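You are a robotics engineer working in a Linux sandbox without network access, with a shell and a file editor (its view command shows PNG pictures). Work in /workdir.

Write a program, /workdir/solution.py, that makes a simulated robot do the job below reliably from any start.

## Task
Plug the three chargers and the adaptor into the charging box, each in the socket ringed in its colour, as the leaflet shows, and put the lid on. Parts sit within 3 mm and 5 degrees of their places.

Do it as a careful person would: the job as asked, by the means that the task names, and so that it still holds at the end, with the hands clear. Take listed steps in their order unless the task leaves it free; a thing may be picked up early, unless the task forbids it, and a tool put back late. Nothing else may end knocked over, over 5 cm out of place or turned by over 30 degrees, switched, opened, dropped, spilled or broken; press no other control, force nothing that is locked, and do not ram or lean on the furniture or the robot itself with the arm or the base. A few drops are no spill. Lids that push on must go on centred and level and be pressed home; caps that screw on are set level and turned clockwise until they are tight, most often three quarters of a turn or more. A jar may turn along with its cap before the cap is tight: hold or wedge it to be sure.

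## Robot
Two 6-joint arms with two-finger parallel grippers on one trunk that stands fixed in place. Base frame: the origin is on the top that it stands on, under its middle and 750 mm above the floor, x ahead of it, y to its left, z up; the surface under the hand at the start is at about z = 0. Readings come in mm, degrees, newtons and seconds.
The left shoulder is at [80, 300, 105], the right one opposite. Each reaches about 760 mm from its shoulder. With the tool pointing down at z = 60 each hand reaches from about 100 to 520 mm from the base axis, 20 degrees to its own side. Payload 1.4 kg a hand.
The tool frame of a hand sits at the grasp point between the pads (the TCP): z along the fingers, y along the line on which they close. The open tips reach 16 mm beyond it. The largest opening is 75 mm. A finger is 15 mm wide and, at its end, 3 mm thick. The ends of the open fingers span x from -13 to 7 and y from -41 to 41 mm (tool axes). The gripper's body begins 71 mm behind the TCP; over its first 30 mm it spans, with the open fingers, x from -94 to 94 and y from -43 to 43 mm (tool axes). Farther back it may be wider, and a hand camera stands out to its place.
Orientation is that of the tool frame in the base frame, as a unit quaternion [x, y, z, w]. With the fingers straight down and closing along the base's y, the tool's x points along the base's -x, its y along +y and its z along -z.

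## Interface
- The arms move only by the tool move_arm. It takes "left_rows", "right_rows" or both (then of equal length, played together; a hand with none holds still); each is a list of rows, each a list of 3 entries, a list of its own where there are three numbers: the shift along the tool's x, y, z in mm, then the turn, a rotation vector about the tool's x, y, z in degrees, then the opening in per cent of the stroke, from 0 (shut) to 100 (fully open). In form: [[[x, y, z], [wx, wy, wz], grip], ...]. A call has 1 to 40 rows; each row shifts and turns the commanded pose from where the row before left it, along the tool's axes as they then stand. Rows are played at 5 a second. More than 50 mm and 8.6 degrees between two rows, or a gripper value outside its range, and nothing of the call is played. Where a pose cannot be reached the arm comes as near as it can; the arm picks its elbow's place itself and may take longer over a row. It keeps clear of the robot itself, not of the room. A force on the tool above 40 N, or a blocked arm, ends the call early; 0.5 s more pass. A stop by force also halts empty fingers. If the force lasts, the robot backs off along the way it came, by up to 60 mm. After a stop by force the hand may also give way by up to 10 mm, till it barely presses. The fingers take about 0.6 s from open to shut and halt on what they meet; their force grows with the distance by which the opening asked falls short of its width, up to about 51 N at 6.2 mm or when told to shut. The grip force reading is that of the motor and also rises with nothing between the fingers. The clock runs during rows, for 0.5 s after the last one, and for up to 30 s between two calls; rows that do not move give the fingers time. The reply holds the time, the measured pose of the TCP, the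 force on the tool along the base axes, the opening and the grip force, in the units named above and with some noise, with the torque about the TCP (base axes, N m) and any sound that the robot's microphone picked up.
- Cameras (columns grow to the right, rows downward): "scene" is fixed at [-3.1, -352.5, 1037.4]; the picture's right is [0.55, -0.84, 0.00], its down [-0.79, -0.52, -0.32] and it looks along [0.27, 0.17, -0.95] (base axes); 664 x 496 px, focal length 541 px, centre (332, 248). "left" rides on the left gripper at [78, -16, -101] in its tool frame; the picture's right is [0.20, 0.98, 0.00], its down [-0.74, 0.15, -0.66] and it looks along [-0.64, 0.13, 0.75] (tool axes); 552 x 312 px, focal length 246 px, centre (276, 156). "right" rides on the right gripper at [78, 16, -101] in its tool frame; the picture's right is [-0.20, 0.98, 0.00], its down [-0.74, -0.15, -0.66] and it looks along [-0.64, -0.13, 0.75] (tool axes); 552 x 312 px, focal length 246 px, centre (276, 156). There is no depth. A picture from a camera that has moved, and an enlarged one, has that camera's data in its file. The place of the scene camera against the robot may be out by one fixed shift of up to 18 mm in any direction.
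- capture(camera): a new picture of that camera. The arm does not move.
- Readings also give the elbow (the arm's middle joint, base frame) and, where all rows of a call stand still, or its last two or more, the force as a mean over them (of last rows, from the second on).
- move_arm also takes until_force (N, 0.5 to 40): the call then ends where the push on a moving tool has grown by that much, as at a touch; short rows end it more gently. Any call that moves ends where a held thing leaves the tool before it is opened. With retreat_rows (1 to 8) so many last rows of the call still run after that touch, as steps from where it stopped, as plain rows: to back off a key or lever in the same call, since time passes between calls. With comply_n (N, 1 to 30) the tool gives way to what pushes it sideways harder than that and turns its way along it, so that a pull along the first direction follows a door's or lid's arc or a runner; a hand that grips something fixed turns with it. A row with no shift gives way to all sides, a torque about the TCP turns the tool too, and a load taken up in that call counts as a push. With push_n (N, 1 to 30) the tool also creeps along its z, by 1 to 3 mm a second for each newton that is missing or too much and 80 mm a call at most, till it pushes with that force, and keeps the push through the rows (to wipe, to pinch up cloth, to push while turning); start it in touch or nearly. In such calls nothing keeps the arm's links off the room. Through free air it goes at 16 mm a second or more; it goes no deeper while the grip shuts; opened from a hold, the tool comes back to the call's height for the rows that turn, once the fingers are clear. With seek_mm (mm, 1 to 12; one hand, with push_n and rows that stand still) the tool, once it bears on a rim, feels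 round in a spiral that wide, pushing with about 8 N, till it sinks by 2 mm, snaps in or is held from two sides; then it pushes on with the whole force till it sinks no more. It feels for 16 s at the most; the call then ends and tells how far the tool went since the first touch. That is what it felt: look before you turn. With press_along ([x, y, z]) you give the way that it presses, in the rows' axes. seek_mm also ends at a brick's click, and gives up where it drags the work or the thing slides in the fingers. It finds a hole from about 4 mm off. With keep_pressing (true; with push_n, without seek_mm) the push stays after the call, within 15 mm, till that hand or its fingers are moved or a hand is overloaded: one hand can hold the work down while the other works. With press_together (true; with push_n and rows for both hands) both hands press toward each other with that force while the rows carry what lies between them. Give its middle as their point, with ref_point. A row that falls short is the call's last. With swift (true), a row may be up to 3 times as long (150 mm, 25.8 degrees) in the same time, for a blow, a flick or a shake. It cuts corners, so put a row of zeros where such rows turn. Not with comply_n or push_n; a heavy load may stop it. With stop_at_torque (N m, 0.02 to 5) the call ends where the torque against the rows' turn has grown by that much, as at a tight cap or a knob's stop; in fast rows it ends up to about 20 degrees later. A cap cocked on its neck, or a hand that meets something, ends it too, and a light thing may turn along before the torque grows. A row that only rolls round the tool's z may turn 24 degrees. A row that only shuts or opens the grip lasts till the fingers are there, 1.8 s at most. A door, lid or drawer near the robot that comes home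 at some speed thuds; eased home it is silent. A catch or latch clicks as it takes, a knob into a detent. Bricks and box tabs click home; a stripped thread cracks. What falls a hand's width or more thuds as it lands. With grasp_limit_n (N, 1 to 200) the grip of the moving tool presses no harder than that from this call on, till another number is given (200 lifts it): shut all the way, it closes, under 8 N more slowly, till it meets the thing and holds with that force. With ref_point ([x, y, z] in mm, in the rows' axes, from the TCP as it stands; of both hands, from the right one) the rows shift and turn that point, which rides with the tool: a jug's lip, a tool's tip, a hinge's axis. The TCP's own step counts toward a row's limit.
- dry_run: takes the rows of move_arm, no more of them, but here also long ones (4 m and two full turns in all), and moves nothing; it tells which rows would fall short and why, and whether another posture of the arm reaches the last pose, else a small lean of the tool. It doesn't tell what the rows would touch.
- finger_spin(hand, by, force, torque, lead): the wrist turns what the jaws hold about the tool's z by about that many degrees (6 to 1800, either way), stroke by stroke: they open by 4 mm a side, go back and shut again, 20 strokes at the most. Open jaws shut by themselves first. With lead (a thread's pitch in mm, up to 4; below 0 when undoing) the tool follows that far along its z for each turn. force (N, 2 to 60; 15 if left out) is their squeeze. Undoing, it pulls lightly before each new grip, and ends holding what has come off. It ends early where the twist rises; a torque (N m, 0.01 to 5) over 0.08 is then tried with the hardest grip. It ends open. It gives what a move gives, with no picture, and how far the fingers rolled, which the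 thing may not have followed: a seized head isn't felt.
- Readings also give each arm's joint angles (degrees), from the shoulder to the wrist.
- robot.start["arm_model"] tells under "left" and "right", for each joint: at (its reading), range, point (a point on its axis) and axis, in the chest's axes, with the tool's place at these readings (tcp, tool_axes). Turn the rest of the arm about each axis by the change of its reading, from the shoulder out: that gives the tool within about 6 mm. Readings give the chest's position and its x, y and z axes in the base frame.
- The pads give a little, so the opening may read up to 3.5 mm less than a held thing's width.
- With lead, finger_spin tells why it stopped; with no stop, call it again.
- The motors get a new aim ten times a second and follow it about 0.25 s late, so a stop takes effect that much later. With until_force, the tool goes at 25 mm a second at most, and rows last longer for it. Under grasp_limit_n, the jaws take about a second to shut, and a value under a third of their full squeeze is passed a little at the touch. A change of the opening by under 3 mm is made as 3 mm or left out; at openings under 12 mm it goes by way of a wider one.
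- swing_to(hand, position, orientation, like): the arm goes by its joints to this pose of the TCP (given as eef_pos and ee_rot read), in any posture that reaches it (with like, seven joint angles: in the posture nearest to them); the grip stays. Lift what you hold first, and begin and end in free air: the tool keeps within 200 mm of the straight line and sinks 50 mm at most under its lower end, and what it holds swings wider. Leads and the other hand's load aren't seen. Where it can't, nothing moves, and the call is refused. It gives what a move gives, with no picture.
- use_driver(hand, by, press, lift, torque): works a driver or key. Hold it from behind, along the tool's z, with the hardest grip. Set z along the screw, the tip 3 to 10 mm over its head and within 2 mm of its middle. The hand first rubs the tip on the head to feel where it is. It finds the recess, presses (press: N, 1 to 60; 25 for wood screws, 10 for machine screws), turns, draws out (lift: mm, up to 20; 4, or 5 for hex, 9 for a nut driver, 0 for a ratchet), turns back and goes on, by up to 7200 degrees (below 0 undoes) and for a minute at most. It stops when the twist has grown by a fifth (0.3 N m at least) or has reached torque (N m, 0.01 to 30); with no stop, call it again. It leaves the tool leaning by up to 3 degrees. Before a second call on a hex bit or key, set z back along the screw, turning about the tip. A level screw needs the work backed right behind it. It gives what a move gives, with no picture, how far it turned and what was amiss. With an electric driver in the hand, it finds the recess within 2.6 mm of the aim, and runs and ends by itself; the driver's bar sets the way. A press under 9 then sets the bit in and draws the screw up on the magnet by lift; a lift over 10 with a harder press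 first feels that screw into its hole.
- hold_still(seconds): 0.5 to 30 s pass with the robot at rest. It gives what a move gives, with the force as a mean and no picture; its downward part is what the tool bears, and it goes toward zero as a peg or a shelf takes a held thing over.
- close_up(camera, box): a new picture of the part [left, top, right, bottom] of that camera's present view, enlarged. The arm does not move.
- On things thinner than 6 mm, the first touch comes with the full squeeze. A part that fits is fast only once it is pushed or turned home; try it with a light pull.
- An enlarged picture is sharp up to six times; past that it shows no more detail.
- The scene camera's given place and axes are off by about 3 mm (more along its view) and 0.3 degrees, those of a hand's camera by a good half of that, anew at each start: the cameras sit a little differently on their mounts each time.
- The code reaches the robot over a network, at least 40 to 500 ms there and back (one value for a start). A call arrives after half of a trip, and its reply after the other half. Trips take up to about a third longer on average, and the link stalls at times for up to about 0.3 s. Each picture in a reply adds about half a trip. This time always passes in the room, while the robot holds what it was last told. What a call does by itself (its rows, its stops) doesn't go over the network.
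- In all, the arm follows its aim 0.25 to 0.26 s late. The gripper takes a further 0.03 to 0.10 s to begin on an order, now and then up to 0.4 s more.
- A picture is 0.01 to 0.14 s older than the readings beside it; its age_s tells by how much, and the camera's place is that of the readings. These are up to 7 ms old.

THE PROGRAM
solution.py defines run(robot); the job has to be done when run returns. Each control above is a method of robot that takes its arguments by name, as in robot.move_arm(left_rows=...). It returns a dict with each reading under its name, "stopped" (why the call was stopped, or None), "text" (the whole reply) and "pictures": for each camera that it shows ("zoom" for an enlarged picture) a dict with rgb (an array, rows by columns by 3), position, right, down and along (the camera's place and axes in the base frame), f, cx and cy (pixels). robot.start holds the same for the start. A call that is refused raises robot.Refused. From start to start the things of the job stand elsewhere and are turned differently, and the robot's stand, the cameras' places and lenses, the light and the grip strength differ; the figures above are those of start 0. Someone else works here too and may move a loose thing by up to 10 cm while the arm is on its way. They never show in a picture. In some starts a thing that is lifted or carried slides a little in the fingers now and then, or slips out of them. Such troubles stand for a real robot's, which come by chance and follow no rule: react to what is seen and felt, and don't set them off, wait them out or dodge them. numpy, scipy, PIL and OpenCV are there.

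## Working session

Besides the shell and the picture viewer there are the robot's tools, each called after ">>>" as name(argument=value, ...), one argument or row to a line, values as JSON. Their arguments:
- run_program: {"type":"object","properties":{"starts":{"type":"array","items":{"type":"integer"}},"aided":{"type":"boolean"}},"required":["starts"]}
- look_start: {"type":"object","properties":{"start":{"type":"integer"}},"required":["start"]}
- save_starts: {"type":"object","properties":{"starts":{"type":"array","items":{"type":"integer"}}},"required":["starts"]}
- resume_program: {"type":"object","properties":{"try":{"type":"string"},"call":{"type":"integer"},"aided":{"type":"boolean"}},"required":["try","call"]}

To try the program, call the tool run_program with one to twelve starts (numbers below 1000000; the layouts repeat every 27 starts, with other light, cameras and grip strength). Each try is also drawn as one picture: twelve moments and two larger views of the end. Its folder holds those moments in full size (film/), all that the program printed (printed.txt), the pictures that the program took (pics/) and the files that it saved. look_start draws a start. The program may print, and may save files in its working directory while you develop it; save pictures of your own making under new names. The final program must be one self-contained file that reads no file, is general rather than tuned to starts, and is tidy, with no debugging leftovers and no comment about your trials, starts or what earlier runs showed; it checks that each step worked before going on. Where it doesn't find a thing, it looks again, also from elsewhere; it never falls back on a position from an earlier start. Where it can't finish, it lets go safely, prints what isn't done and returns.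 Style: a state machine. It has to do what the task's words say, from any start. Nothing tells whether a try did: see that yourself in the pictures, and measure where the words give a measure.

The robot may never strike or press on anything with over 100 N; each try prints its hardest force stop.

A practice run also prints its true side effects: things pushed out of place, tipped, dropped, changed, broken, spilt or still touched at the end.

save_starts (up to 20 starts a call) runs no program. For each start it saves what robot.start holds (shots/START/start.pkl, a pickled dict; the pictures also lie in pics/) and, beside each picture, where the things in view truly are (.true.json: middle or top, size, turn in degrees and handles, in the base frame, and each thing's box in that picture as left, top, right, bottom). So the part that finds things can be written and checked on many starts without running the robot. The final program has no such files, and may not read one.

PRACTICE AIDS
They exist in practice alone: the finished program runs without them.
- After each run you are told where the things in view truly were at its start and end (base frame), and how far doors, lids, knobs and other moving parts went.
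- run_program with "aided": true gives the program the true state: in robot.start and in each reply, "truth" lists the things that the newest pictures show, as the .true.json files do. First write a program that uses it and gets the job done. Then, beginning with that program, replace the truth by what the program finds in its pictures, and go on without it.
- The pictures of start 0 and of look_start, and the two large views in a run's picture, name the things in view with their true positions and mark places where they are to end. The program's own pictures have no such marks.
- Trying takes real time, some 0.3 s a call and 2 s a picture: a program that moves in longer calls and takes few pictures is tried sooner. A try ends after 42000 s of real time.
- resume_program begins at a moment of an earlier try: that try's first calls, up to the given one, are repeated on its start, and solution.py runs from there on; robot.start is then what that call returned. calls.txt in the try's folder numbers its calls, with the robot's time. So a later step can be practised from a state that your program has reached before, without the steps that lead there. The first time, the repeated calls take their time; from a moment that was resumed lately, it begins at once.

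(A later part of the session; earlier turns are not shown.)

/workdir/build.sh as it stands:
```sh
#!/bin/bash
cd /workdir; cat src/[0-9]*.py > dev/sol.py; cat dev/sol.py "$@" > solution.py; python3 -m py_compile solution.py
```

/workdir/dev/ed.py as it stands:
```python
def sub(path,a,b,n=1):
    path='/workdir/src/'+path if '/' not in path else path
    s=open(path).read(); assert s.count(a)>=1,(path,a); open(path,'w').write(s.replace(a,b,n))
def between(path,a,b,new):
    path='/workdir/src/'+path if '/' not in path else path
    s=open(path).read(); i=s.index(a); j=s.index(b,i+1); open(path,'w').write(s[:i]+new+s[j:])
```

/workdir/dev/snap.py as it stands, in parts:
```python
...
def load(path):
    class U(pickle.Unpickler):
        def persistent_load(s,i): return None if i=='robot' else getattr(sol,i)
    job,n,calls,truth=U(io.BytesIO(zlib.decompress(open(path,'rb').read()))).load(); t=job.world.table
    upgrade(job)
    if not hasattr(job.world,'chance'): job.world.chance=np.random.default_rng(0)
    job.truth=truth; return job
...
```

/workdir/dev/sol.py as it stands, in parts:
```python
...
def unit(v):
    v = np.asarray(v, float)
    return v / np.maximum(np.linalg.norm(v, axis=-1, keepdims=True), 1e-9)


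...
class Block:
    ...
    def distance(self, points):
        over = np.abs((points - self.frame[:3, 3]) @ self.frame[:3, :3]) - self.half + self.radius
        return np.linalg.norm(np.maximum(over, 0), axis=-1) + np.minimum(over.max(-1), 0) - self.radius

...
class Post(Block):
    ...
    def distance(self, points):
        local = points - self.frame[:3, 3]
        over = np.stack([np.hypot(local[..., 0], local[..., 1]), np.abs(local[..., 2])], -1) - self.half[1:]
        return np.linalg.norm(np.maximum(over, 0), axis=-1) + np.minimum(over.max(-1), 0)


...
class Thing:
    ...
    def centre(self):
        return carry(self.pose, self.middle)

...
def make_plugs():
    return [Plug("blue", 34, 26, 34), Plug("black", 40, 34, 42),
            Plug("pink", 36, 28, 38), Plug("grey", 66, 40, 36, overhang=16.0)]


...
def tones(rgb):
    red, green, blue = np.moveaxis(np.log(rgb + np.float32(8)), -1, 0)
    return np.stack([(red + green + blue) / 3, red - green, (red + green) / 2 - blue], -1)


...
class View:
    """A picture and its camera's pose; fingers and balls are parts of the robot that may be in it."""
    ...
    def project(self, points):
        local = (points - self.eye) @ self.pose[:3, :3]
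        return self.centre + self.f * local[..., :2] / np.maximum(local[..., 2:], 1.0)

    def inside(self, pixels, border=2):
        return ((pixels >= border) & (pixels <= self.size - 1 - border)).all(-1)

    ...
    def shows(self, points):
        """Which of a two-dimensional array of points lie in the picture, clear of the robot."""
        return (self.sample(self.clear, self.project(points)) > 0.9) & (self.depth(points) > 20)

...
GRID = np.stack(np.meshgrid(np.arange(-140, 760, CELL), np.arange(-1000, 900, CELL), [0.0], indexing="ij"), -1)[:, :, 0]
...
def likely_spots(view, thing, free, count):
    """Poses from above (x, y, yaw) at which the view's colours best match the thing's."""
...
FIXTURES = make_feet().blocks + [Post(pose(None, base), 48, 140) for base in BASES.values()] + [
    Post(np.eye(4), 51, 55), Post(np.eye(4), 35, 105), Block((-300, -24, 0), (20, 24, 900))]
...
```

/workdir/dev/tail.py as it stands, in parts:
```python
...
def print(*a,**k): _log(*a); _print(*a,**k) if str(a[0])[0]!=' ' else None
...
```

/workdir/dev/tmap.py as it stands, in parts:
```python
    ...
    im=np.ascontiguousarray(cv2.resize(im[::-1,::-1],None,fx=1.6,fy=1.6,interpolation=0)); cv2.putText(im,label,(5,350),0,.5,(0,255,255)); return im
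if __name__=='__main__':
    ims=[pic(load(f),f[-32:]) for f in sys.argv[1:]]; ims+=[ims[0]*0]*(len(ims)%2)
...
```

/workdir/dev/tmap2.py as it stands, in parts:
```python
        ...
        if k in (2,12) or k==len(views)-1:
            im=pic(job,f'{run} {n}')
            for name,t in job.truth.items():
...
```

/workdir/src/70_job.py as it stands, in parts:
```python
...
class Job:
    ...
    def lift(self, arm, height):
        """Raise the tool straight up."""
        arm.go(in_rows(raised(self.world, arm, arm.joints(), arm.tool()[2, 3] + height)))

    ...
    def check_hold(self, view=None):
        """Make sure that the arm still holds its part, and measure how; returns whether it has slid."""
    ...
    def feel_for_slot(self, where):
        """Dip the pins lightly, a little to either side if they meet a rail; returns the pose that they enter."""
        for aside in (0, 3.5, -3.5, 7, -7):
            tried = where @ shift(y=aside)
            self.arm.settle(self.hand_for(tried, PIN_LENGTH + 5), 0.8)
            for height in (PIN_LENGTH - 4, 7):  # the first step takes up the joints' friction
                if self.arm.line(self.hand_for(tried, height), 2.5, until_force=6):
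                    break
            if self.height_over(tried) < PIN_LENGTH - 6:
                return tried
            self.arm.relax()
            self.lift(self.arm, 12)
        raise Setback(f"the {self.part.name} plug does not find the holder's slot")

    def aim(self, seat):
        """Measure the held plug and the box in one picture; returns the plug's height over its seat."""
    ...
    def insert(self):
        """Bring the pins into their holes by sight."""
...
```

>>> resume_program(
  try="044_start97",
  call=496,
  aided=true,
)

```text
start 97: the program ran to its end; ended at 679 s after 19 calls; force stops 0; side effects: none; picture: runs/045_start97/film.png
truly, at the start (base frame, mm): blue charger middle [386.0, -555.0, 35.0], turned 180.0 degrees; black charger middle [64.0, -599.0, 17.0], turned -27.0 degrees; pink charger middle [346.0, -271.0, 14.0], turned 76.0 degrees; grey adaptor middle [240.0, -555.0, 36.0], turned 180.0 degrees; charging box lid middle [261.0, -80.0, 18.0], turned -13.0 degrees; leaflet middle [509.0, 290.0, 133.0], turned -90.0 degrees; leaflet middle [530.0, -226.0, 133.0], turned -91.0 degrees; charging box middle [220.0, -320.0, 41.0], turned -90.0 degrees; camera body middle [287.0, 134.0, 18.0], turned -78.0 degrees; camera bracket middle [306.0, 488.0, 9.0], turned -96.0 degrees; battery cover middle [300.0, 50.0, 8.0], turned -105.0 degrees; steel thumb nut middle [175.0, 150.0, 8.0], turned 90.0 degrees; charging box cord middle [493.0, -548.0, 21.0]; charger holder middle [270.0, -555.0, 14.0], turned -90.0 degrees; camera battery middle [180.0, 60.0, 14.0], turned -15.0 degrees
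truly, at the end (base frame, mm): blue charger middle [220.0, -232.0, 42.0], turned -90.0 degrees; black charger middle [220.0, -284.0, 46.0], turned -90.0 degrees; pink charger middle [167.0, -555.0, 37.0], turned 179.0 degrees; grey adaptor middle [240.0, -555.0, 36.0], turned -180.0 degrees; charging box lid middle [261.0, -80.0, 18.0], turned -13.0 degrees; charger holder middle [270.0, -555.0, 14.0], turned -90.0 degrees; camera bracket middle [306.0, 488.0, 9.0], turned -96.0 degrees; charging box middle [220.0, -320.0, 41.0], turned -90.0 degrees; charging box cord middle [493.0, -548.0, 21.0]; steel thumb nut middle [175.0, 150.0, 8.0], turned 90.0 degrees; leaflet middle [509.0, 290.0, 133.0], turned -90.0 degrees; camera body middle [287.0, 134.0, 18.0], turned -78.0 degrees; camera battery middle [180.0, 60.0, 14.0], turned -15.0 degrees
```

```bash
cd /workdir && cat runs/045_start97/log.txt | cut -c1-330; sed -n 500,540p runs/044_start97/calls.txt | tr '\n' ';'; grep -E '^\[(53[89]|54[0-9]|55[0-9])\]' runs/044_start97/log.txt | cut -c1-170 
```

```text
[496] == set_down holder [ 164. -561.   28.] tilt -58 q[ -95.    7.   35.   55.   59. -101.] t=652 real=0
[498]   fit holder m0.45 sh0.43 st0.71 li0.88 moved [-1.8 -0.3  0.1] [-0.4 -0.  -0.1] err [-2.3 -6.3  1.8]
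[500]   held pink m0.57 sh0.78 st0.79 li0.77 ha0.00 pin36/0.56 moved [-0.   0.1  0.2] [0.2 0.3 0.1] err [-1.8 -4.9  3.4] true [160.0, -554.0, 66.0] 1
[501]   fit holder m0.38 sh0.56 st0.55 li0.98 moved [ 1.1 -1.6  3.7] [-0.2 -0.6 -0.9] err [-1.2 -7.9  5.5]
[505]    settle 4 [-0.3 -0.9 -0.3] [-0.2  0.2  0. ]
[506]    move {'until_force': 6} [-0.4 -0.2  0.6] [ 0.1  0.  -0.2] []
[507]    move {'until_force': 6} [ 0.4  0.9 -0.3] [-0.1  0.2  0.2] []
[509]    height 7.1 aim [ 163.3 -561.    30.6] est [ 164.2 -560.6   37.7] {'name': 'pink charger', 'centre': [165.0, -555.0, 44.0], 'size': [36.0, 28.0, 57.0], 'yaw': 179.0, 'tilt': 1, 'foot_top_z': [15.0, 72.0]} {'name': 'charger holder', 'centre': [270.0, -555.0, 14.0], 'size': [60.0, 280.0, 27.0], 'yaw': -90.0, 'tilt': 0, 'fo
[510]    move {'until_force': 8} [0.4 0.3 3.5] [ 1.1  1.1 -0.1] []
[512]    height 0.4 aim [ 163.3 -561.    30.6] est [ 164.5 -561.3   31. ] {'name': 'pink charger', 'centre': [166.0, -555.0, 37.0], 'size': [36.0, 28.0, 57.0], 'yaw': 179.0, 'tilt': 1, 'foot_top_z': [8.0, 66.0]} {'name': 'charger holder', 'centre': [270.0, -555.0, 14.0], 'size': [60.0, 280.0, 27.0], 'yaw': -90.0, 'tilt': 0, 'foo
[515] == <lambda>  t=679 real=25
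500 663.8 s close_up;501 664.0 s capture;502 665.2 s move_arm;503 666.2 s move_arm;504 667.2 s move_arm;505 668.8 s move_arm;506 670.8 s move_arm;507 672.2 s move_arm;508 673.4 s move_arm;509 674.4 s move_arm;510 675.4 s move_arm;511 676.4 s move_arm;512 678.0 s move_arm;513 679.5 s move_arm;514 680.9 s move_arm;515 682.1 s move_arm;516 683.1 s move_arm;517 684.1 s move_arm;518 685.1 s move_arm;519 686.1 s move_arm;520 687.8 s move_arm;521 689.5 s move_arm;522 690.9 s move_arm;523 692.1 s move_arm;524 693.1 s move_arm;525 694.1 s move_arm;526 695.1 s move_arm;527 696.1 s move_arm;528 697.8 s move_arm;529 699.4 s move_arm;530 700.9 s move_arm;531 702.1 s move_arm;532 703.1 s move_arm;533 704.1 s move_arm;534 705.1 s move_arm;535 706.7 s move_arm;536 708.5 s move_arm;537 709.9 s move_arm;538 711.1 s move_arm;539 712.5 s move_arm;540 713.5 s move_arm;[538] !! SETBACK the pink plug does not find the holder's slot
[538] == withdraw  t=711 real=987
[543]   held pink m0.02 sh0.76 st0.31 li0.52 ha0.00 pin36/0.00 moved [ 0.1 -0.   0. ] [ 0.1 -0.1 -0.3] err [-0.9 -4.2 20.5] true [167.0, -548.0, 97.0] 1
[543]   held pink m0.66 sh0.89 st0.82 li0.88 ha0.00 pin34/0.58 moved [  1.8  -0.4 -15. ] [-0.3 -2.5 -0. ] err [ 0.5 -4.6  5.4] true [167.0, -548.0, 97.0] 1
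[543] == choose  t=717 real=993
[543] == bring  t=717 real=993
[544] == set_down holder [ 313. -563.   31.] tilt -56 q[-63.   0.  39.  15.  48. -48.] t=717 real=994
[546]   fit holder m0.24 sh0.44 st0.65 li0.44 moved [ 0.5  5.5 -0.4] [ 0.  -0.1 -0.4] err [-0.2 -6.2  2.9]
[548]   held pink m0.61 sh0.89 st0.69 li0.98 ha0.00 pin35/0.23 moved [0.1 0.1 0. ] [-0.  -0.1  0.3] err [ 0.6 -7.1  4.9] true [313.0, -553.0, 68.0] 4
[549]   fit holder m-0.01 sh0.25 st0.42 li0.22 moved [ 1.2 -2.7  0.3] [-0.2 -0.1 -0.2] err [ 1.  -8.9  3.3]
[550]    settle 1 [0.3 0.1 1. ] [ 0.  -0.1 -0.2]
[551]    move {'until_force': 6} [0.  0.2 0.8] [0.2 0.4 0. ] []
[552]    move {'until_force': 6} [-0.5  0.2  0.3] [ 0.1  0.7 -0.3] []
[553]    move {'until_force': 8} [-0.1  0.8  3. ] [ 0.3  0.1 -0.2] []
[556] == choose  t=740 real=1018
[556] == inspect  t=740 real=1018
[559]   fit holder m0.30 sh0.60 st0.66 li0.50 moved [ 0.4 -0.3 -1. ] [ 0.3 -0.   0.1] err [ 0.2 -6.5  2. ]
```

```bash
cd /workdir && python3 - <<'EOF'
import sys; sys.path.insert(0,'dev')
from ed import *
sub('70_job.py','''            self.lift(self.arm, 12)
        raise''','''            self.lift(self.arm, 12)
            if self.check_hold():
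                break
        raise''')
EOF
python3 - <<'EOF'
import sys; sys.path.insert(0,'/workdir/dev')
from snap import *
j=load('/workdir/runs/044_start97/snap_082_scout.bin'); w=j.world
for t in [w.box,w.holder,w.lid]+w.plugs: print(t.name,None if t.pose is None else t.centre(),round(t.merit,2),np.round(t.hunches,2).tolist())
EOF
grep -E '^\[(9[6-9]|1[0-7][0-9])\]' runs/044_start97/log.txt | grep -v ' cal ' | cut -c1-70,95-170 | awk '{print}' | head -70
```

```text
box [ 219.1 -323.2    0. ] 0.74 []
holder None 0.0 []
lid [260.1 -82.7   0. ] 0.76 []
blue None 0.0 [[0.22, 408.83, -602.74]]
black None 0.0 [[0.28, 279.2, -608.11], [0.35, 62.22, -619.89], [0.35, 61.47, -617.76], [0.37, 62.67, -621.13]]
pink [ 354.5 -276.4   14.5] 0.61 []
grey None 0.0 [[0.23, 260.93, -595.66]]
[98]   fit holder m-0.20 sh0.53 st0.03 li0.56 moved [16.6 -4.9  0.1] [.4  22.1   0.1]
[99]   fit holder m-0.14 sh0.70 st0.20 li0.38 moved [-5.3  4.7 -0.3] [  -12.3   -0.3]
[100]   fit holder m-0.19 sh0.67 st0.02 li0.66 moved [ -8.7 -20.7  -0.[-170.7 -101.7   -0.2]
[101]   identify grey m-0.10 sh0.22 st0.57 li0.82 ha0.42 pin0/0.00 mov4 -1.  -1.6] err [-39.7 147.2   3.2]
[102]   identify grey m-0.14 sh0.08 st0.81 li0.96 ha0.00 pin0/0.00 mov  0. -3.] err [-26.1 269.  -16.3]
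[103]   identify grey m0.14 sh1.00 st0.43 li0.68 ha0.29 pin48/0.57 mov1  0.3 -0.3] err [-193.6  -44.2  -15.9]
[104]   identify grey m0.28 sh0.32 st0.91 li0.89 ha0.02 pin0/0.00 move -0.3 -0.4] err [-176.3  176.   -13.5]
[105]   identify grey m0.15 sh0.27 st0.91 li0.59 ha0.02 pin0/0.00 move -0.1 -0.8] err [-173.9  508.6  -19.3]
[106]   identify grey m-0.13 sh0.30 st0.79 li0.14 ha0.31 pin0/0.00 mov0.2 -0.1] err [-110.   437.6   -1. ]
[107]   identify black m0.03 sh0.33 st0.70 li0.73 ha0.29 pin0/0.00 mov-15.   13.5  -4.1] err [ 94.9 485.7  -2.6]
[108]   identify black m-0.10 sh0.31 st0.54 li0.69 ha0.65 pin4/0.10 mo.1  0.   1.8] err [137.7 173.6  30.8]
[109]   identify black m0.29 sh0.34 st0.79 li0.97 ha0.15 pin0/0.00 mov   0.1 -0.8] err [ 15.4 559.9  -3.8]
[110]   identify black m-0.10 sh0.15 st0.78 li0.66 ha0.75 pin0/0.00 mo-0.1  0.3] err [151.3 300.6  32.6]
[111]   identify black m-0.37 sh0.45 st0.00 li0.64 ha0.63 pin0/0.00 mo. -0.  0.] err [-173.1   42.3   -0.1]
[112]   identify black m0.22 sh0.34 st0.81 li0.99 ha0.30 pin0/0.00 mov2 -0.3  0.4] err [  7.3 238.2  -0. ]
[113]   identify blue m0.00 sh0.34 st0.74 li0.36 ha0.07 pin0/0.00 move  0.5  0.6] err [-311.4  210.   -25. ]
[116]   fit holder m-0.07 sh0.54 st0.36 li0.28 moved [-4.  29.8  0.1] 0.  576.8   0.1]
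[117]   fit holder m-0.08 sh0.59 st0.32 li0.31 moved [22.   3.9  2. ] 4.  558.9   2. ]
[118]   fit holder m-0.19 sh0.59 st0.17 li0.32 moved [2.1 0.5 1. ] [ 0 563.5   1. ]
[119]   identify grey m0.13 sh0.40 st0.57 li0.67 ha0.02 pin0/0.00 move  0.2 -1.6] err [ 64.4 612.3 -14.1]
[120]   identify grey m0.09 sh0.28 st0.71 li0.97 ha0.48 pin0/0.00 move -0.1  0.6] err [-415.6  216.7  -14.1]
[121]   identify grey m-0.01 sh0.69 st0.30 li0.97 ha0.59 pin48/0.40 mo.   0.  -3.1] err [-398.2  293.6  -15.8]
[122]   identify grey m0.01 sh0.34 st0.39 li0.93 ha0.04 pin5/0.00 move -0.  -0.2] err [-250.1   89.9  -18.7]
[123]   identify grey m-0.19 sh0.44 st0.29 li0.97 ha0.61 pin0/0.00 mov4 -2.1 -2.9] err [-415.7  402.   -11.9]
[124]   identify grey m-0.53 sh0.95 st0.08 li0.30 ha0.27 pin40/0.23 mo.   0.  -0.6] err [-205.2  480.6  -16.4]
[125]   identify black m0.18 sh0.46 st0.62 li0.69 ha0.29 pin0/0.00 mov   0.1  0.5] err [230.3 663.2   0.3]
[126]   identify black m0.02 sh0.40 st0.37 li0.97 ha0.35 pin0/0.00 mov1  0.  -0.6] err [-77.2 149.4  -3.5]
[127]   identify black m-0.18 sh0.30 st0.31 li0.93 ha0.61 pin0/0.00 mo.   0.  -0.4] err [118.3 559.5  -0.3]
[128]   identify black m-0.11 sh0.32 st0.46 li0.93 ha0.56 pin0/0.00 mo.3  3.7  1. ] err [102.7 517.3   0.5]
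[129]   identify black m0.16 sh0.37 st0.71 li0.88 ha0.22 pin0/0.00 mov4 -4.3 -0.2] err [287.3 522.8  -3.2]
[130]   identify black m-0.01 sh0.50 st0.38 li0.64 ha0.37 pin36/0.74 m0.9  6.4 -2.2] err [364.2 503.   -0.1]
[131]   identify blue m0.03 sh0.91 st0.49 li0.49 ha0.08 pin34/0.27 mov1 -0.2 -0.3] err [-200.7  621.8  -19.9]
[132]   identify blue m0.02 sh0.68 st0.51 li0.15 ha0.05 pin22/0.70 mov1  0.1  0.5] err [-88.1 603.7 -21.6]
[135]   fit holder m0.16 sh0.77 st0.50 li0.47 moved [-8.9  2.6  0.5] [.9  -6.4   0.5]
[136]   fit holder m0.23 sh0.72 st0.57 li0.48 moved [-2.3  2.6  0.8] [.3  -6.4   0.8]
[137]   fit holder m0.19 sh0.70 st0.54 li0.45 moved [-3.4  2.6  0.5] [.4  -6.4   0.5]
[138]   identify grey m0.04 sh1.00 st0.42 li0.96 ha0.37 pin48/0.06 mov4 -0.   0.1] err [-12.6 -18.1 -14.3]
[139]   identify grey m-0.06 sh0.37 st0.51 li0.74 ha0.38 pin4/0.24 mov1 10.3  0.5] err [-12.1 178.4 -15.1]
[140]   identify grey m0.08 sh0.44 st0.57 li0.86 ha0.23 pin23/0.09 mov1  0.1 -1.6] err [-35.3 304.6 -17.2]
[141]   identify grey m-0.14 sh0.21 st0.63 li0.71 ha0.02 pin3/0.02 mov3 -8.1  2.5] err [-149.8  282.2  -28.2]
[142]   identify grey m-0.29 sh0.23 st0.43 li0.28 ha0.02 pin0/0.00 mov  -0.1  1.2] err [-220.1  504.2   -9.5]
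[143]   identify grey m-0.42 sh0.97 st0.14 li0.14 ha0.06 pin48/0.42 mo.   0.   0.1] err [ 58.5  92.9 -15.4]
[144]   identify black m-0.05 sh0.28 st0.58 li0.88 ha0.25 pin0/0.00 mo9.7  -2.   -1.7] err [-34.6 539.8   3.3]
[145]   identify black m-0.30 sh0.15 st0.31 li0.87 ha0.82 pin10/0.61 m0.  -0.  -0.4] err [177.3 216.2  -1.4]
[146]   identify black m-0.34 sh0.60 st0.07 li0.62 ha0.56 pin0/0.00 mo  0.  0.5] err [36.9 90.4  0.6]
[147]   identify black m-0.07 sh1.00 st0.37 li0.91 ha0.46 pin48/0.02 m0.1  0.   0.2] err [183.9  48.2   0.8]
[148]   identify black m-1.53 sh0.00 st0.00 li0.00 ha0.00 pin0/0.00 mo] err [ 86.4 435.   -1.6]
[149]   identify black m-0.13 sh0.99 st0.26 li0.78 ha0.71 pin48/0.45 m0.  -0.   0.4] err [137.3  58.5  -1.3]
[150]   identify blue m-0.19 sh0.98 st0.38 li0.28 ha0.16 pin48/0.30 mo.1  0.  -0.4] err [-171.   -11.9  -21.3]
[151]   identify blue m-0.04 sh0.48 st0.52 li0.38 ha0.13 pin0/0.00 mov.1   4.7  -1.4] err [-158.5  302.7    1.1]
[154]   fit holder m0.16 sh0.70 st0.46 li0.55 moved [-6.1  6.8 -0.5] [.1  -6.2  -0.5]
[155]   fit holder m0.41 sh0.57 st0.72 li0.66 moved [10.1  6.7  0.4] [9 -6.3  0.4]
[156]   fit holder m0.23 sh0.34 st0.60 li0.62 moved [-22.2   6.9  -0.151.8 -6.1 -0.1]
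[157]   identify grey m0.54 sh0.63 st0.70 li0.98 ha0.03 pin0/0.00 move -0.4 -0.5] err [-2.5 -6.5  1.6]
[158]   identify grey m0.22 sh0.43 st0.71 li0.63 ha0.31 pin0/0.00 move  7.5  0.4] err [-11.4 138.   20. ]
[159]   identify grey m-0.09 sh0.29 st0.39 li0.99 ha0.46 pin0/0.00 mov  0.9] err [-297.9 -371.6  -13.2]
[160]   identify grey m0.26 sh0.54 st0.61 li0.72 ha0.38 pin0/0.00 move.3 -0.5] err [ -9.6 150.9  19.4]
[161]   identify grey m-0.36 sh0.88 st0.17 li0.31 ha0.14 pin28/0.33 mo.  -0.   1.2] err [-69.4 -66.8 -16.3]
[162]   identify grey m-0.35 sh0.75 st0.26 li0.15 ha0.07 pin6/0.03 mov2.6 -1.8] err [ 67.3 116.   -8.8]
[163]   identify black m0.24 sh0.47 st0.56 li0.97 ha0.44 pin12/0.81 mo.3  4.9 -1.4] err [193.4  54.9  -2.3]
[164]   identify black m-0.27 sh0.91 st0.31 li0.83 ha0.62 pin32/0.00 m8.3 -0.2  0.7] err [112.2 -14.9   1.8]
[165]   identify black m-0.15 sh0.32 st0.32 li0.98 ha0.64 pin0/0.00 mo.  -0.  -0.4] err [-148.6 -318.9    3.6]
[166]   identify black m-0.09 sh0.82 st0.29 li0.63 ha0.63 pin44/0.80 m0.1 -0.1 -2.9] err [14.  34.1 -0.1]
[167]   identify black m-0.35 sh1.00 st0.13 li0.78 ha0.47 pin48/0.23 m -1.5  4.9] err [211.6 -10.3   1.5]
[168]   identify black m-0.20 sh0.31 st0.31 li0.83 ha0.54 pin0/0.00 mo.1  0.  -1. ] err [ 87.2 363.9  -1.9]
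[169]   identify blue m-0.02 sh0.37 st0.64 li0.23 ha0.05 pin24/0.40 mo  0.1 1.5] err [-125.6   16.5  -23. ]
[172]   identify black m-0.23 sh0.91 st0.31 li0.92 ha0.65 pin36/0.00 m1.3 1. ] err [199.4 -12.4   0. ]
[173]   identify black m-0.06 sh0.35 st0.39 li0.63 ha0.36 pin0/0.00 mo.   0.1 -0.1] err [157.2 308.3  29.8]
[174]   identify black m0.25 sh0.58 st0.47 li0.97 ha0.40 pin0/0.00 mov2  0.3 -1.5] err [188.9  35.5  22.6]
[175]   identify black m-0.11 sh0.35 st0.53 li0.45 ha0.53 pin0/0.00 mo.4 -5.3 -0.5] err [168.1 299.7  33.9]
```

```bash
cd /workdir && ls runs/044_start97/pics | grep true | head -3; cat > dev/spotset.py <<'EOF'
"""collect (full hand view, plug name, true centre) from runs"""
import sys,glob,json,pickle,os; sys.path.insert(0,'/workdir/dev')
from sol import *
from PIL import Image
key=lambda m:(round(m['f']),round(m['cx']),round(m['cy']))
out=[]
for d in sorted(sum([glob.glob(f'/workdir/runs/{a}*') for a in sys.argv[1:]],[])):
    if not os.path.exists(d+'/fits.pkl') or os.path.getsize(d+'/fits.pkl')>9e8: continue
    fits=pickle.load(open(d+'/fits.pkl','rb'))
    by={key(f['pic']):dict(cam=f['cam'],wood=f['wood'],fingers=f['fingers'],balls=f['balls'],name=f['name'],truth=f['truth'],tag=f['tag']) for f in fits if f['fingers']}
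    del fits
    files=sorted(glob.glob(d+'/pics/*.json'),key=lambda f:int(os.path.basename(f).split('_')[0]))
    metas=[(int(os.path.basename(f).split('_')[0]),os.path.basename(f).split('_')[1][:-5],json.load(open(f)),f) for f in files]
    for k,(n,cam,m,f) in enumerate(metas[:-1]):
        if cam not in('left','right') or n==0: continue
        names={}
        for n2,cam2,m2,_ in metas[k+1:k+25]:
            if cam2!='zoom' or not np.allclose(m['position'],m2['position'],atol=1): break
            b=by.get(key(m2))
            if b and b['tag']=='identify' and b['truth'] and np.linalg.norm(b['cam'][:3,3]-m['position'])<60: names[b['name']]=b
        for name,b in names.items():
            pic=dict(rgb=np.array(Image.open(f[:-5]+'.png').convert('RGB')),f=m['f'],cx=m['cx'],cy=m['cy'])
            v=View(pic,b['cam'],b['wood'],b['fingers'],b['balls']); c=np.array(b['truth']['centre'])
            if v.shows(c[None,None])[0,0] and v.inside(v.project(c),12) and unit(v.eye-c)[2]>.45: out.append((d[-11:],n,pic,b))
pickle.dump(out,open('/workdir/dev/spotset.pkl','wb')); import collections; print(collections.Counter(o[3]['name'] for o in out))
EOF
python3 dev/spotset.py 037 038 039 041 042 043 044
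```

```text
Counter({'black': 51, 'grey': 49, 'pink': 47, 'blue': 41})
```

```bash
cd /workdir && ./build.sh dev/tail.py && cat > dev/spotbench.py <<'EOF'
import sys,pickle; sys.path.insert(0,'/workdir/dev')
import sol; from sol import *
S=pickle.load(open('/workdir/dev/spotset.pkl','rb')); P={p.name:p for p in make_plugs()}
def bench(names=('black','grey','pink','blue'),show=False):
    for name in names:
        ranks=[];errs=[];bad=[]
        for run,n,pic,b in S:
            if b['name']!=name: continue
            v=View(pic,b['cam'],b['wood'],b['fingers'],b['balls']); c=np.array(b['truth']['centre'])
            sp=sol.likely_spots(v,P[name],np.ones(GRID.shape[:2],bool),12); h=0.7*P[name].size[1]
            at=(v.eye+(c-v.eye)*(h-v.eye[2])/(c[2]-v.eye[2]))[:2]
            d=[np.linalg.norm(np.array(s[:2])-at) for s in sp]; r=next((k for k,x in enumerate(d) if x<22),99); ranks.append(r)
            if r>5: bad.append((run,n,pic,v.project(c)))
        ranks=np.array(ranks); print(name,len(ranks),'first',(ranks==0).sum(),'top3',(ranks<3).sum(),'top6',(ranks<6).sum())
        if show:
            ims=[]
            for run,n,pic,px in bad[:12]:
                im=pic['rgb'][:,:,::-1].copy(); cv2.circle(im,px.astype(int).tolist(),25,(0,255,0),1); cv2.putText(im,f'{run} {n}',(5,15),0,.5,(0,255,255)); ims.append(cv2.resize(im,(400,226)))
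            ims+=[np.zeros((226,400,3),np.uint8)]*(-len(ims)%4 if ims else 4)
            cv2.imwrite(f'/workdir/view/bad_{name}.png',np.vstack([np.hstack(ims[k:k+4]) for k in range(0,len(ims),4)]))
if __name__=='__main__': bench(show=True)
EOF
python3 dev/spotbench.py; python3 - <<'EOF'
import cv2,numpy as np
cv2.imwrite('/workdir/view/m.png',np.vstack([cv2.imread(f'/workdir/view/bad_{n}.png') for n in('black','grey')]))
EOF
```

```text
black 51 first 10 top3 30 top6 36
grey 49 first 39 top3 45 top6 45
pink 47 first 46 top3 46 top6 46
blue 41 first 39 top3 39 top6 39
```

View /workdir/view/m.png

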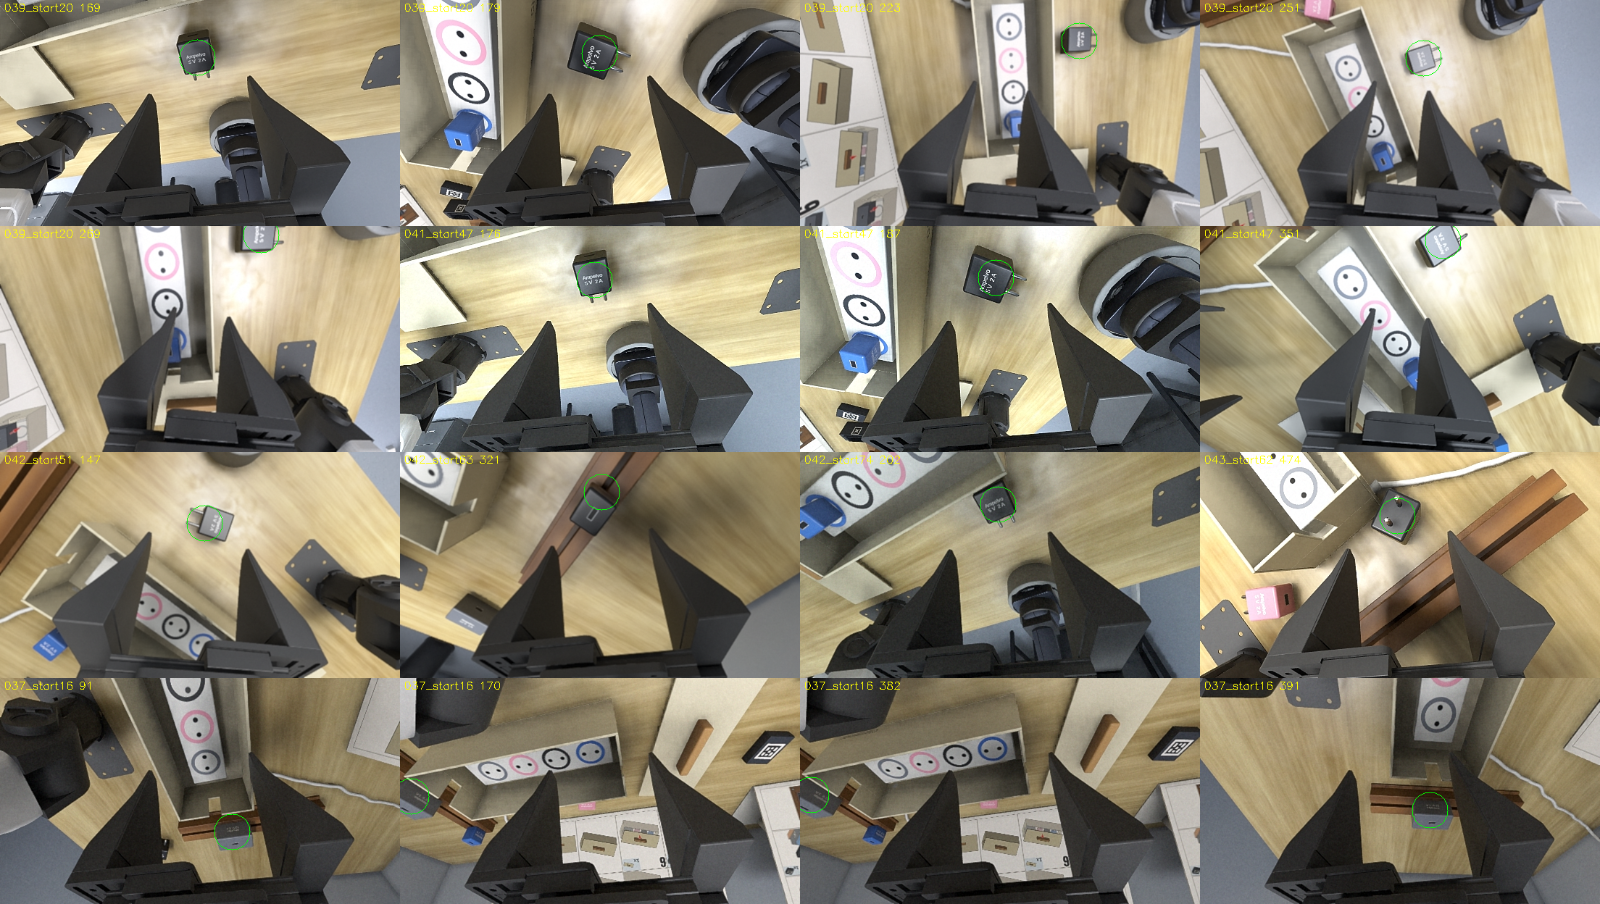

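```bash
cd /workdir && cat > /tmp/v.py <<'EOF'
import sys; sys.path.insert(0,'/workdir/dev')
from spotbench import *
import inspect
orig=View.likeness
def variant(extra):
    def lk(s,paint):
        m=orig(s,paint)
        if paint not in('black','grey'): return m
        light=(tones(s.rgb)-s.wood)[...,0]
        return extra(m,light,paint)
    View.likeness=lk
for label,f in [('ramp .2/.8',lambda m,l,p:m*np.clip((0.2-l)/0.8,0,1)),('ramp .3/.6',lambda m,l,p:m*np.clip((0.3-l)/0.6,0,1)),('ramp 0/.5',lambda m,l,p:m*np.clip((0.0-l)/0.5,0,1)),('ramp .3/1.2',lambda m,l,p:m*np.clip((0.3-l)/1.2,0,1))]:
    print(label); variant(f); bench(('black','grey'))
EOF
python3 /tmp/v.py
```

```text
ramp .2/.8
black 51 first 23 top3 38 top6 42
grey 49 first 22 top3 34 top6 37
ramp .3/.6
black 51 first 17 top3 41 top6 45
grey 49 first 24 top3 44 top6 48
ramp 0/.5
black 51 first 22 top3 38 top6 41
grey 49 first 8 top3 18 top6 18
ramp .3/1.2
black 51 first 25 top3 38 top6 42
grey 49 first 25 top3 40 top6 45
```

```bash
cd /workdir && python3 - <<'EOF'
s=open('dev/spotbench.py').read()
s=s.replace("def bench(","FREE=GRID[...,0]<490\nfor blk in FIXTURES[:-1]: FREE&=blk.distance(GRID+(0,0,20))>5\ndef bench(").replace("np.ones(GRID.shape[:2],bool)","FREE")
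s=s.replace("bad.append((run,n,pic,v.project(c)))","bad.append((run,n,pic,v.project(np.array([c]+[(*s[:2],h) for s in sp[:6]]))))")
s=s.replace("cv2.circle(im,px.astype(int).tolist(),25,(0,255,0),1);","[cv2.circle(im,q.astype(int).tolist(),25 if not k else 12-k,(0,0,255) if k else (0,255,0),2) for k,q in enumerate(px)];").replace("if r>5","if r>2")
open('dev/spotbench.py','w').write(s)
s=open('/tmp/v.py').read()
s=s[:s.index('for label')]+"bench(('black','grey'))\nvariant(lambda m,l,p:m*np.clip((0.3-l)/0.6,0,1)); bench(('black','grey'),True)\n"
open('/tmp/v.py','w').write(s)
EOF
python3 /tmp/v.py; cp view/bad_black.png view/m.png
```

```text
black 51 first 13 top3 33 top6 37
grey 49 first 40 top3 45 top6 45
black 51 first 19 top3 43 top6 45
grey 49 first 27 top3 46 top6 48
```

View /workdir/view/m.png

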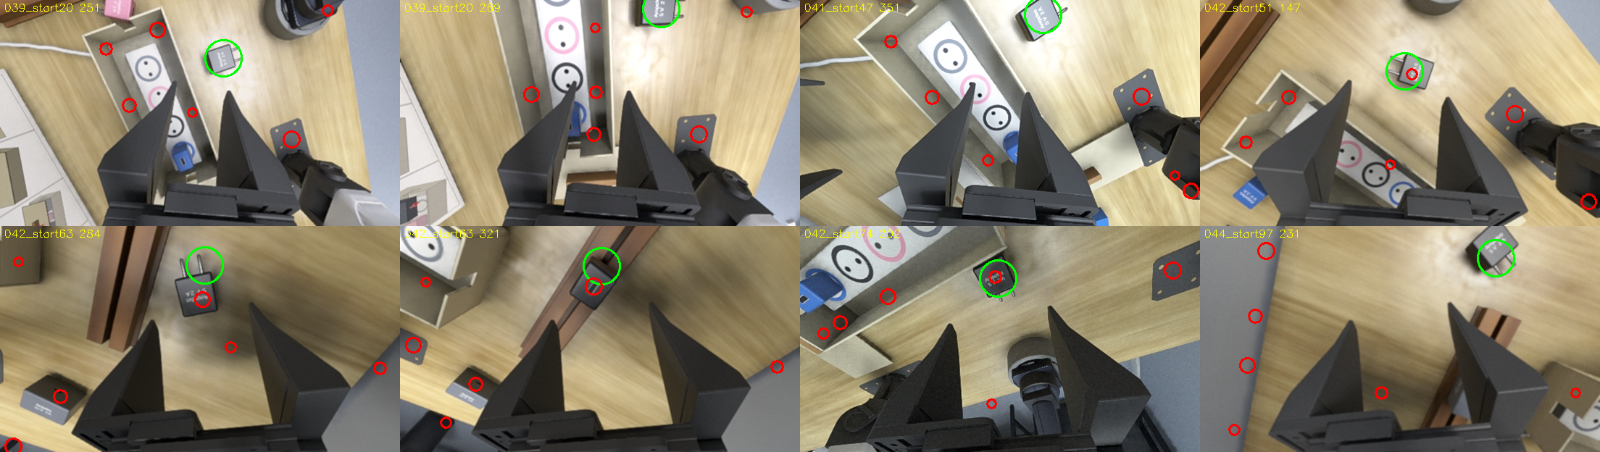

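```bash
cd /workdir && cat > /tmp/v.py <<'EOF'
import sys; sys.path.insert(0,'/workdir/dev')
from spotbench import *
orig=View.likeness
def variant(sig,a,b,floor,gleam):
    def lk(s,paint):
        m=orig(s,paint); light=(tones(s.rgb)-s.wood)[...,0]
        if paint=='wood' and gleam: return np.maximum(m,np.clip((light-0.05)/0.2,0,1)*gleam)
        if paint not in('black','grey'): return m
        local=cv2.GaussianBlur(light*s.clear,(0,0),sig)/(cv2.GaussianBlur(s.clear,(0,0),sig)+1e-3)
        return m*np.clip((a-(light-np.maximum(local,floor)))/b,0,1)
    View.likeness=lk
for args in [(30,.1,.35,-9,0),(30,.1,.35,-9,1),(30,.1,.35,0,1),(30,.15,.35,0,1),(50,.1,.35,0,1),(30,.1,.6,0,1),(30,.2,.5,0,.6)]:
    print(args); variant(*args); bench(('black','grey'))
EOF
python3 /tmp/v.py
```

```text
(30, 0.1, 0.35, -9, 0)
black 51 first 25 top3 44 top6 45
grey 49 first 11 top3 26 top6 28
(30, 0.1, 0.35, -9, 1)
black 51 first 25 top3 44 top6 46
grey 49 first 9 top3 27 top6 29
(30, 0.1, 0.35, 0, 1)
black 51 first 19 top3 42 top6 45
grey 49 first 20 top3 39 top6 42
(30, 0.15, 0.35, 0, 1)
black 51 first 18 top3 45 top6 46
grey 49 first 24 top3 45 top6 46
(50, 0.1, 0.35, 0, 1)
black 51 first 19 top3 42 top6 44
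grey 49 first 21 top3 36 top6 40
(30, 0.1, 0.6, 0, 1)
black 51 first 22 top3 41 top6 44
grey 49 first 18 top3 27 top6 30
(30, 0.2, 0.5, 0, 0.6)
black 51 first 20 top3 43 top6 47
grey 49 first 26 top3 49 top6 49
```

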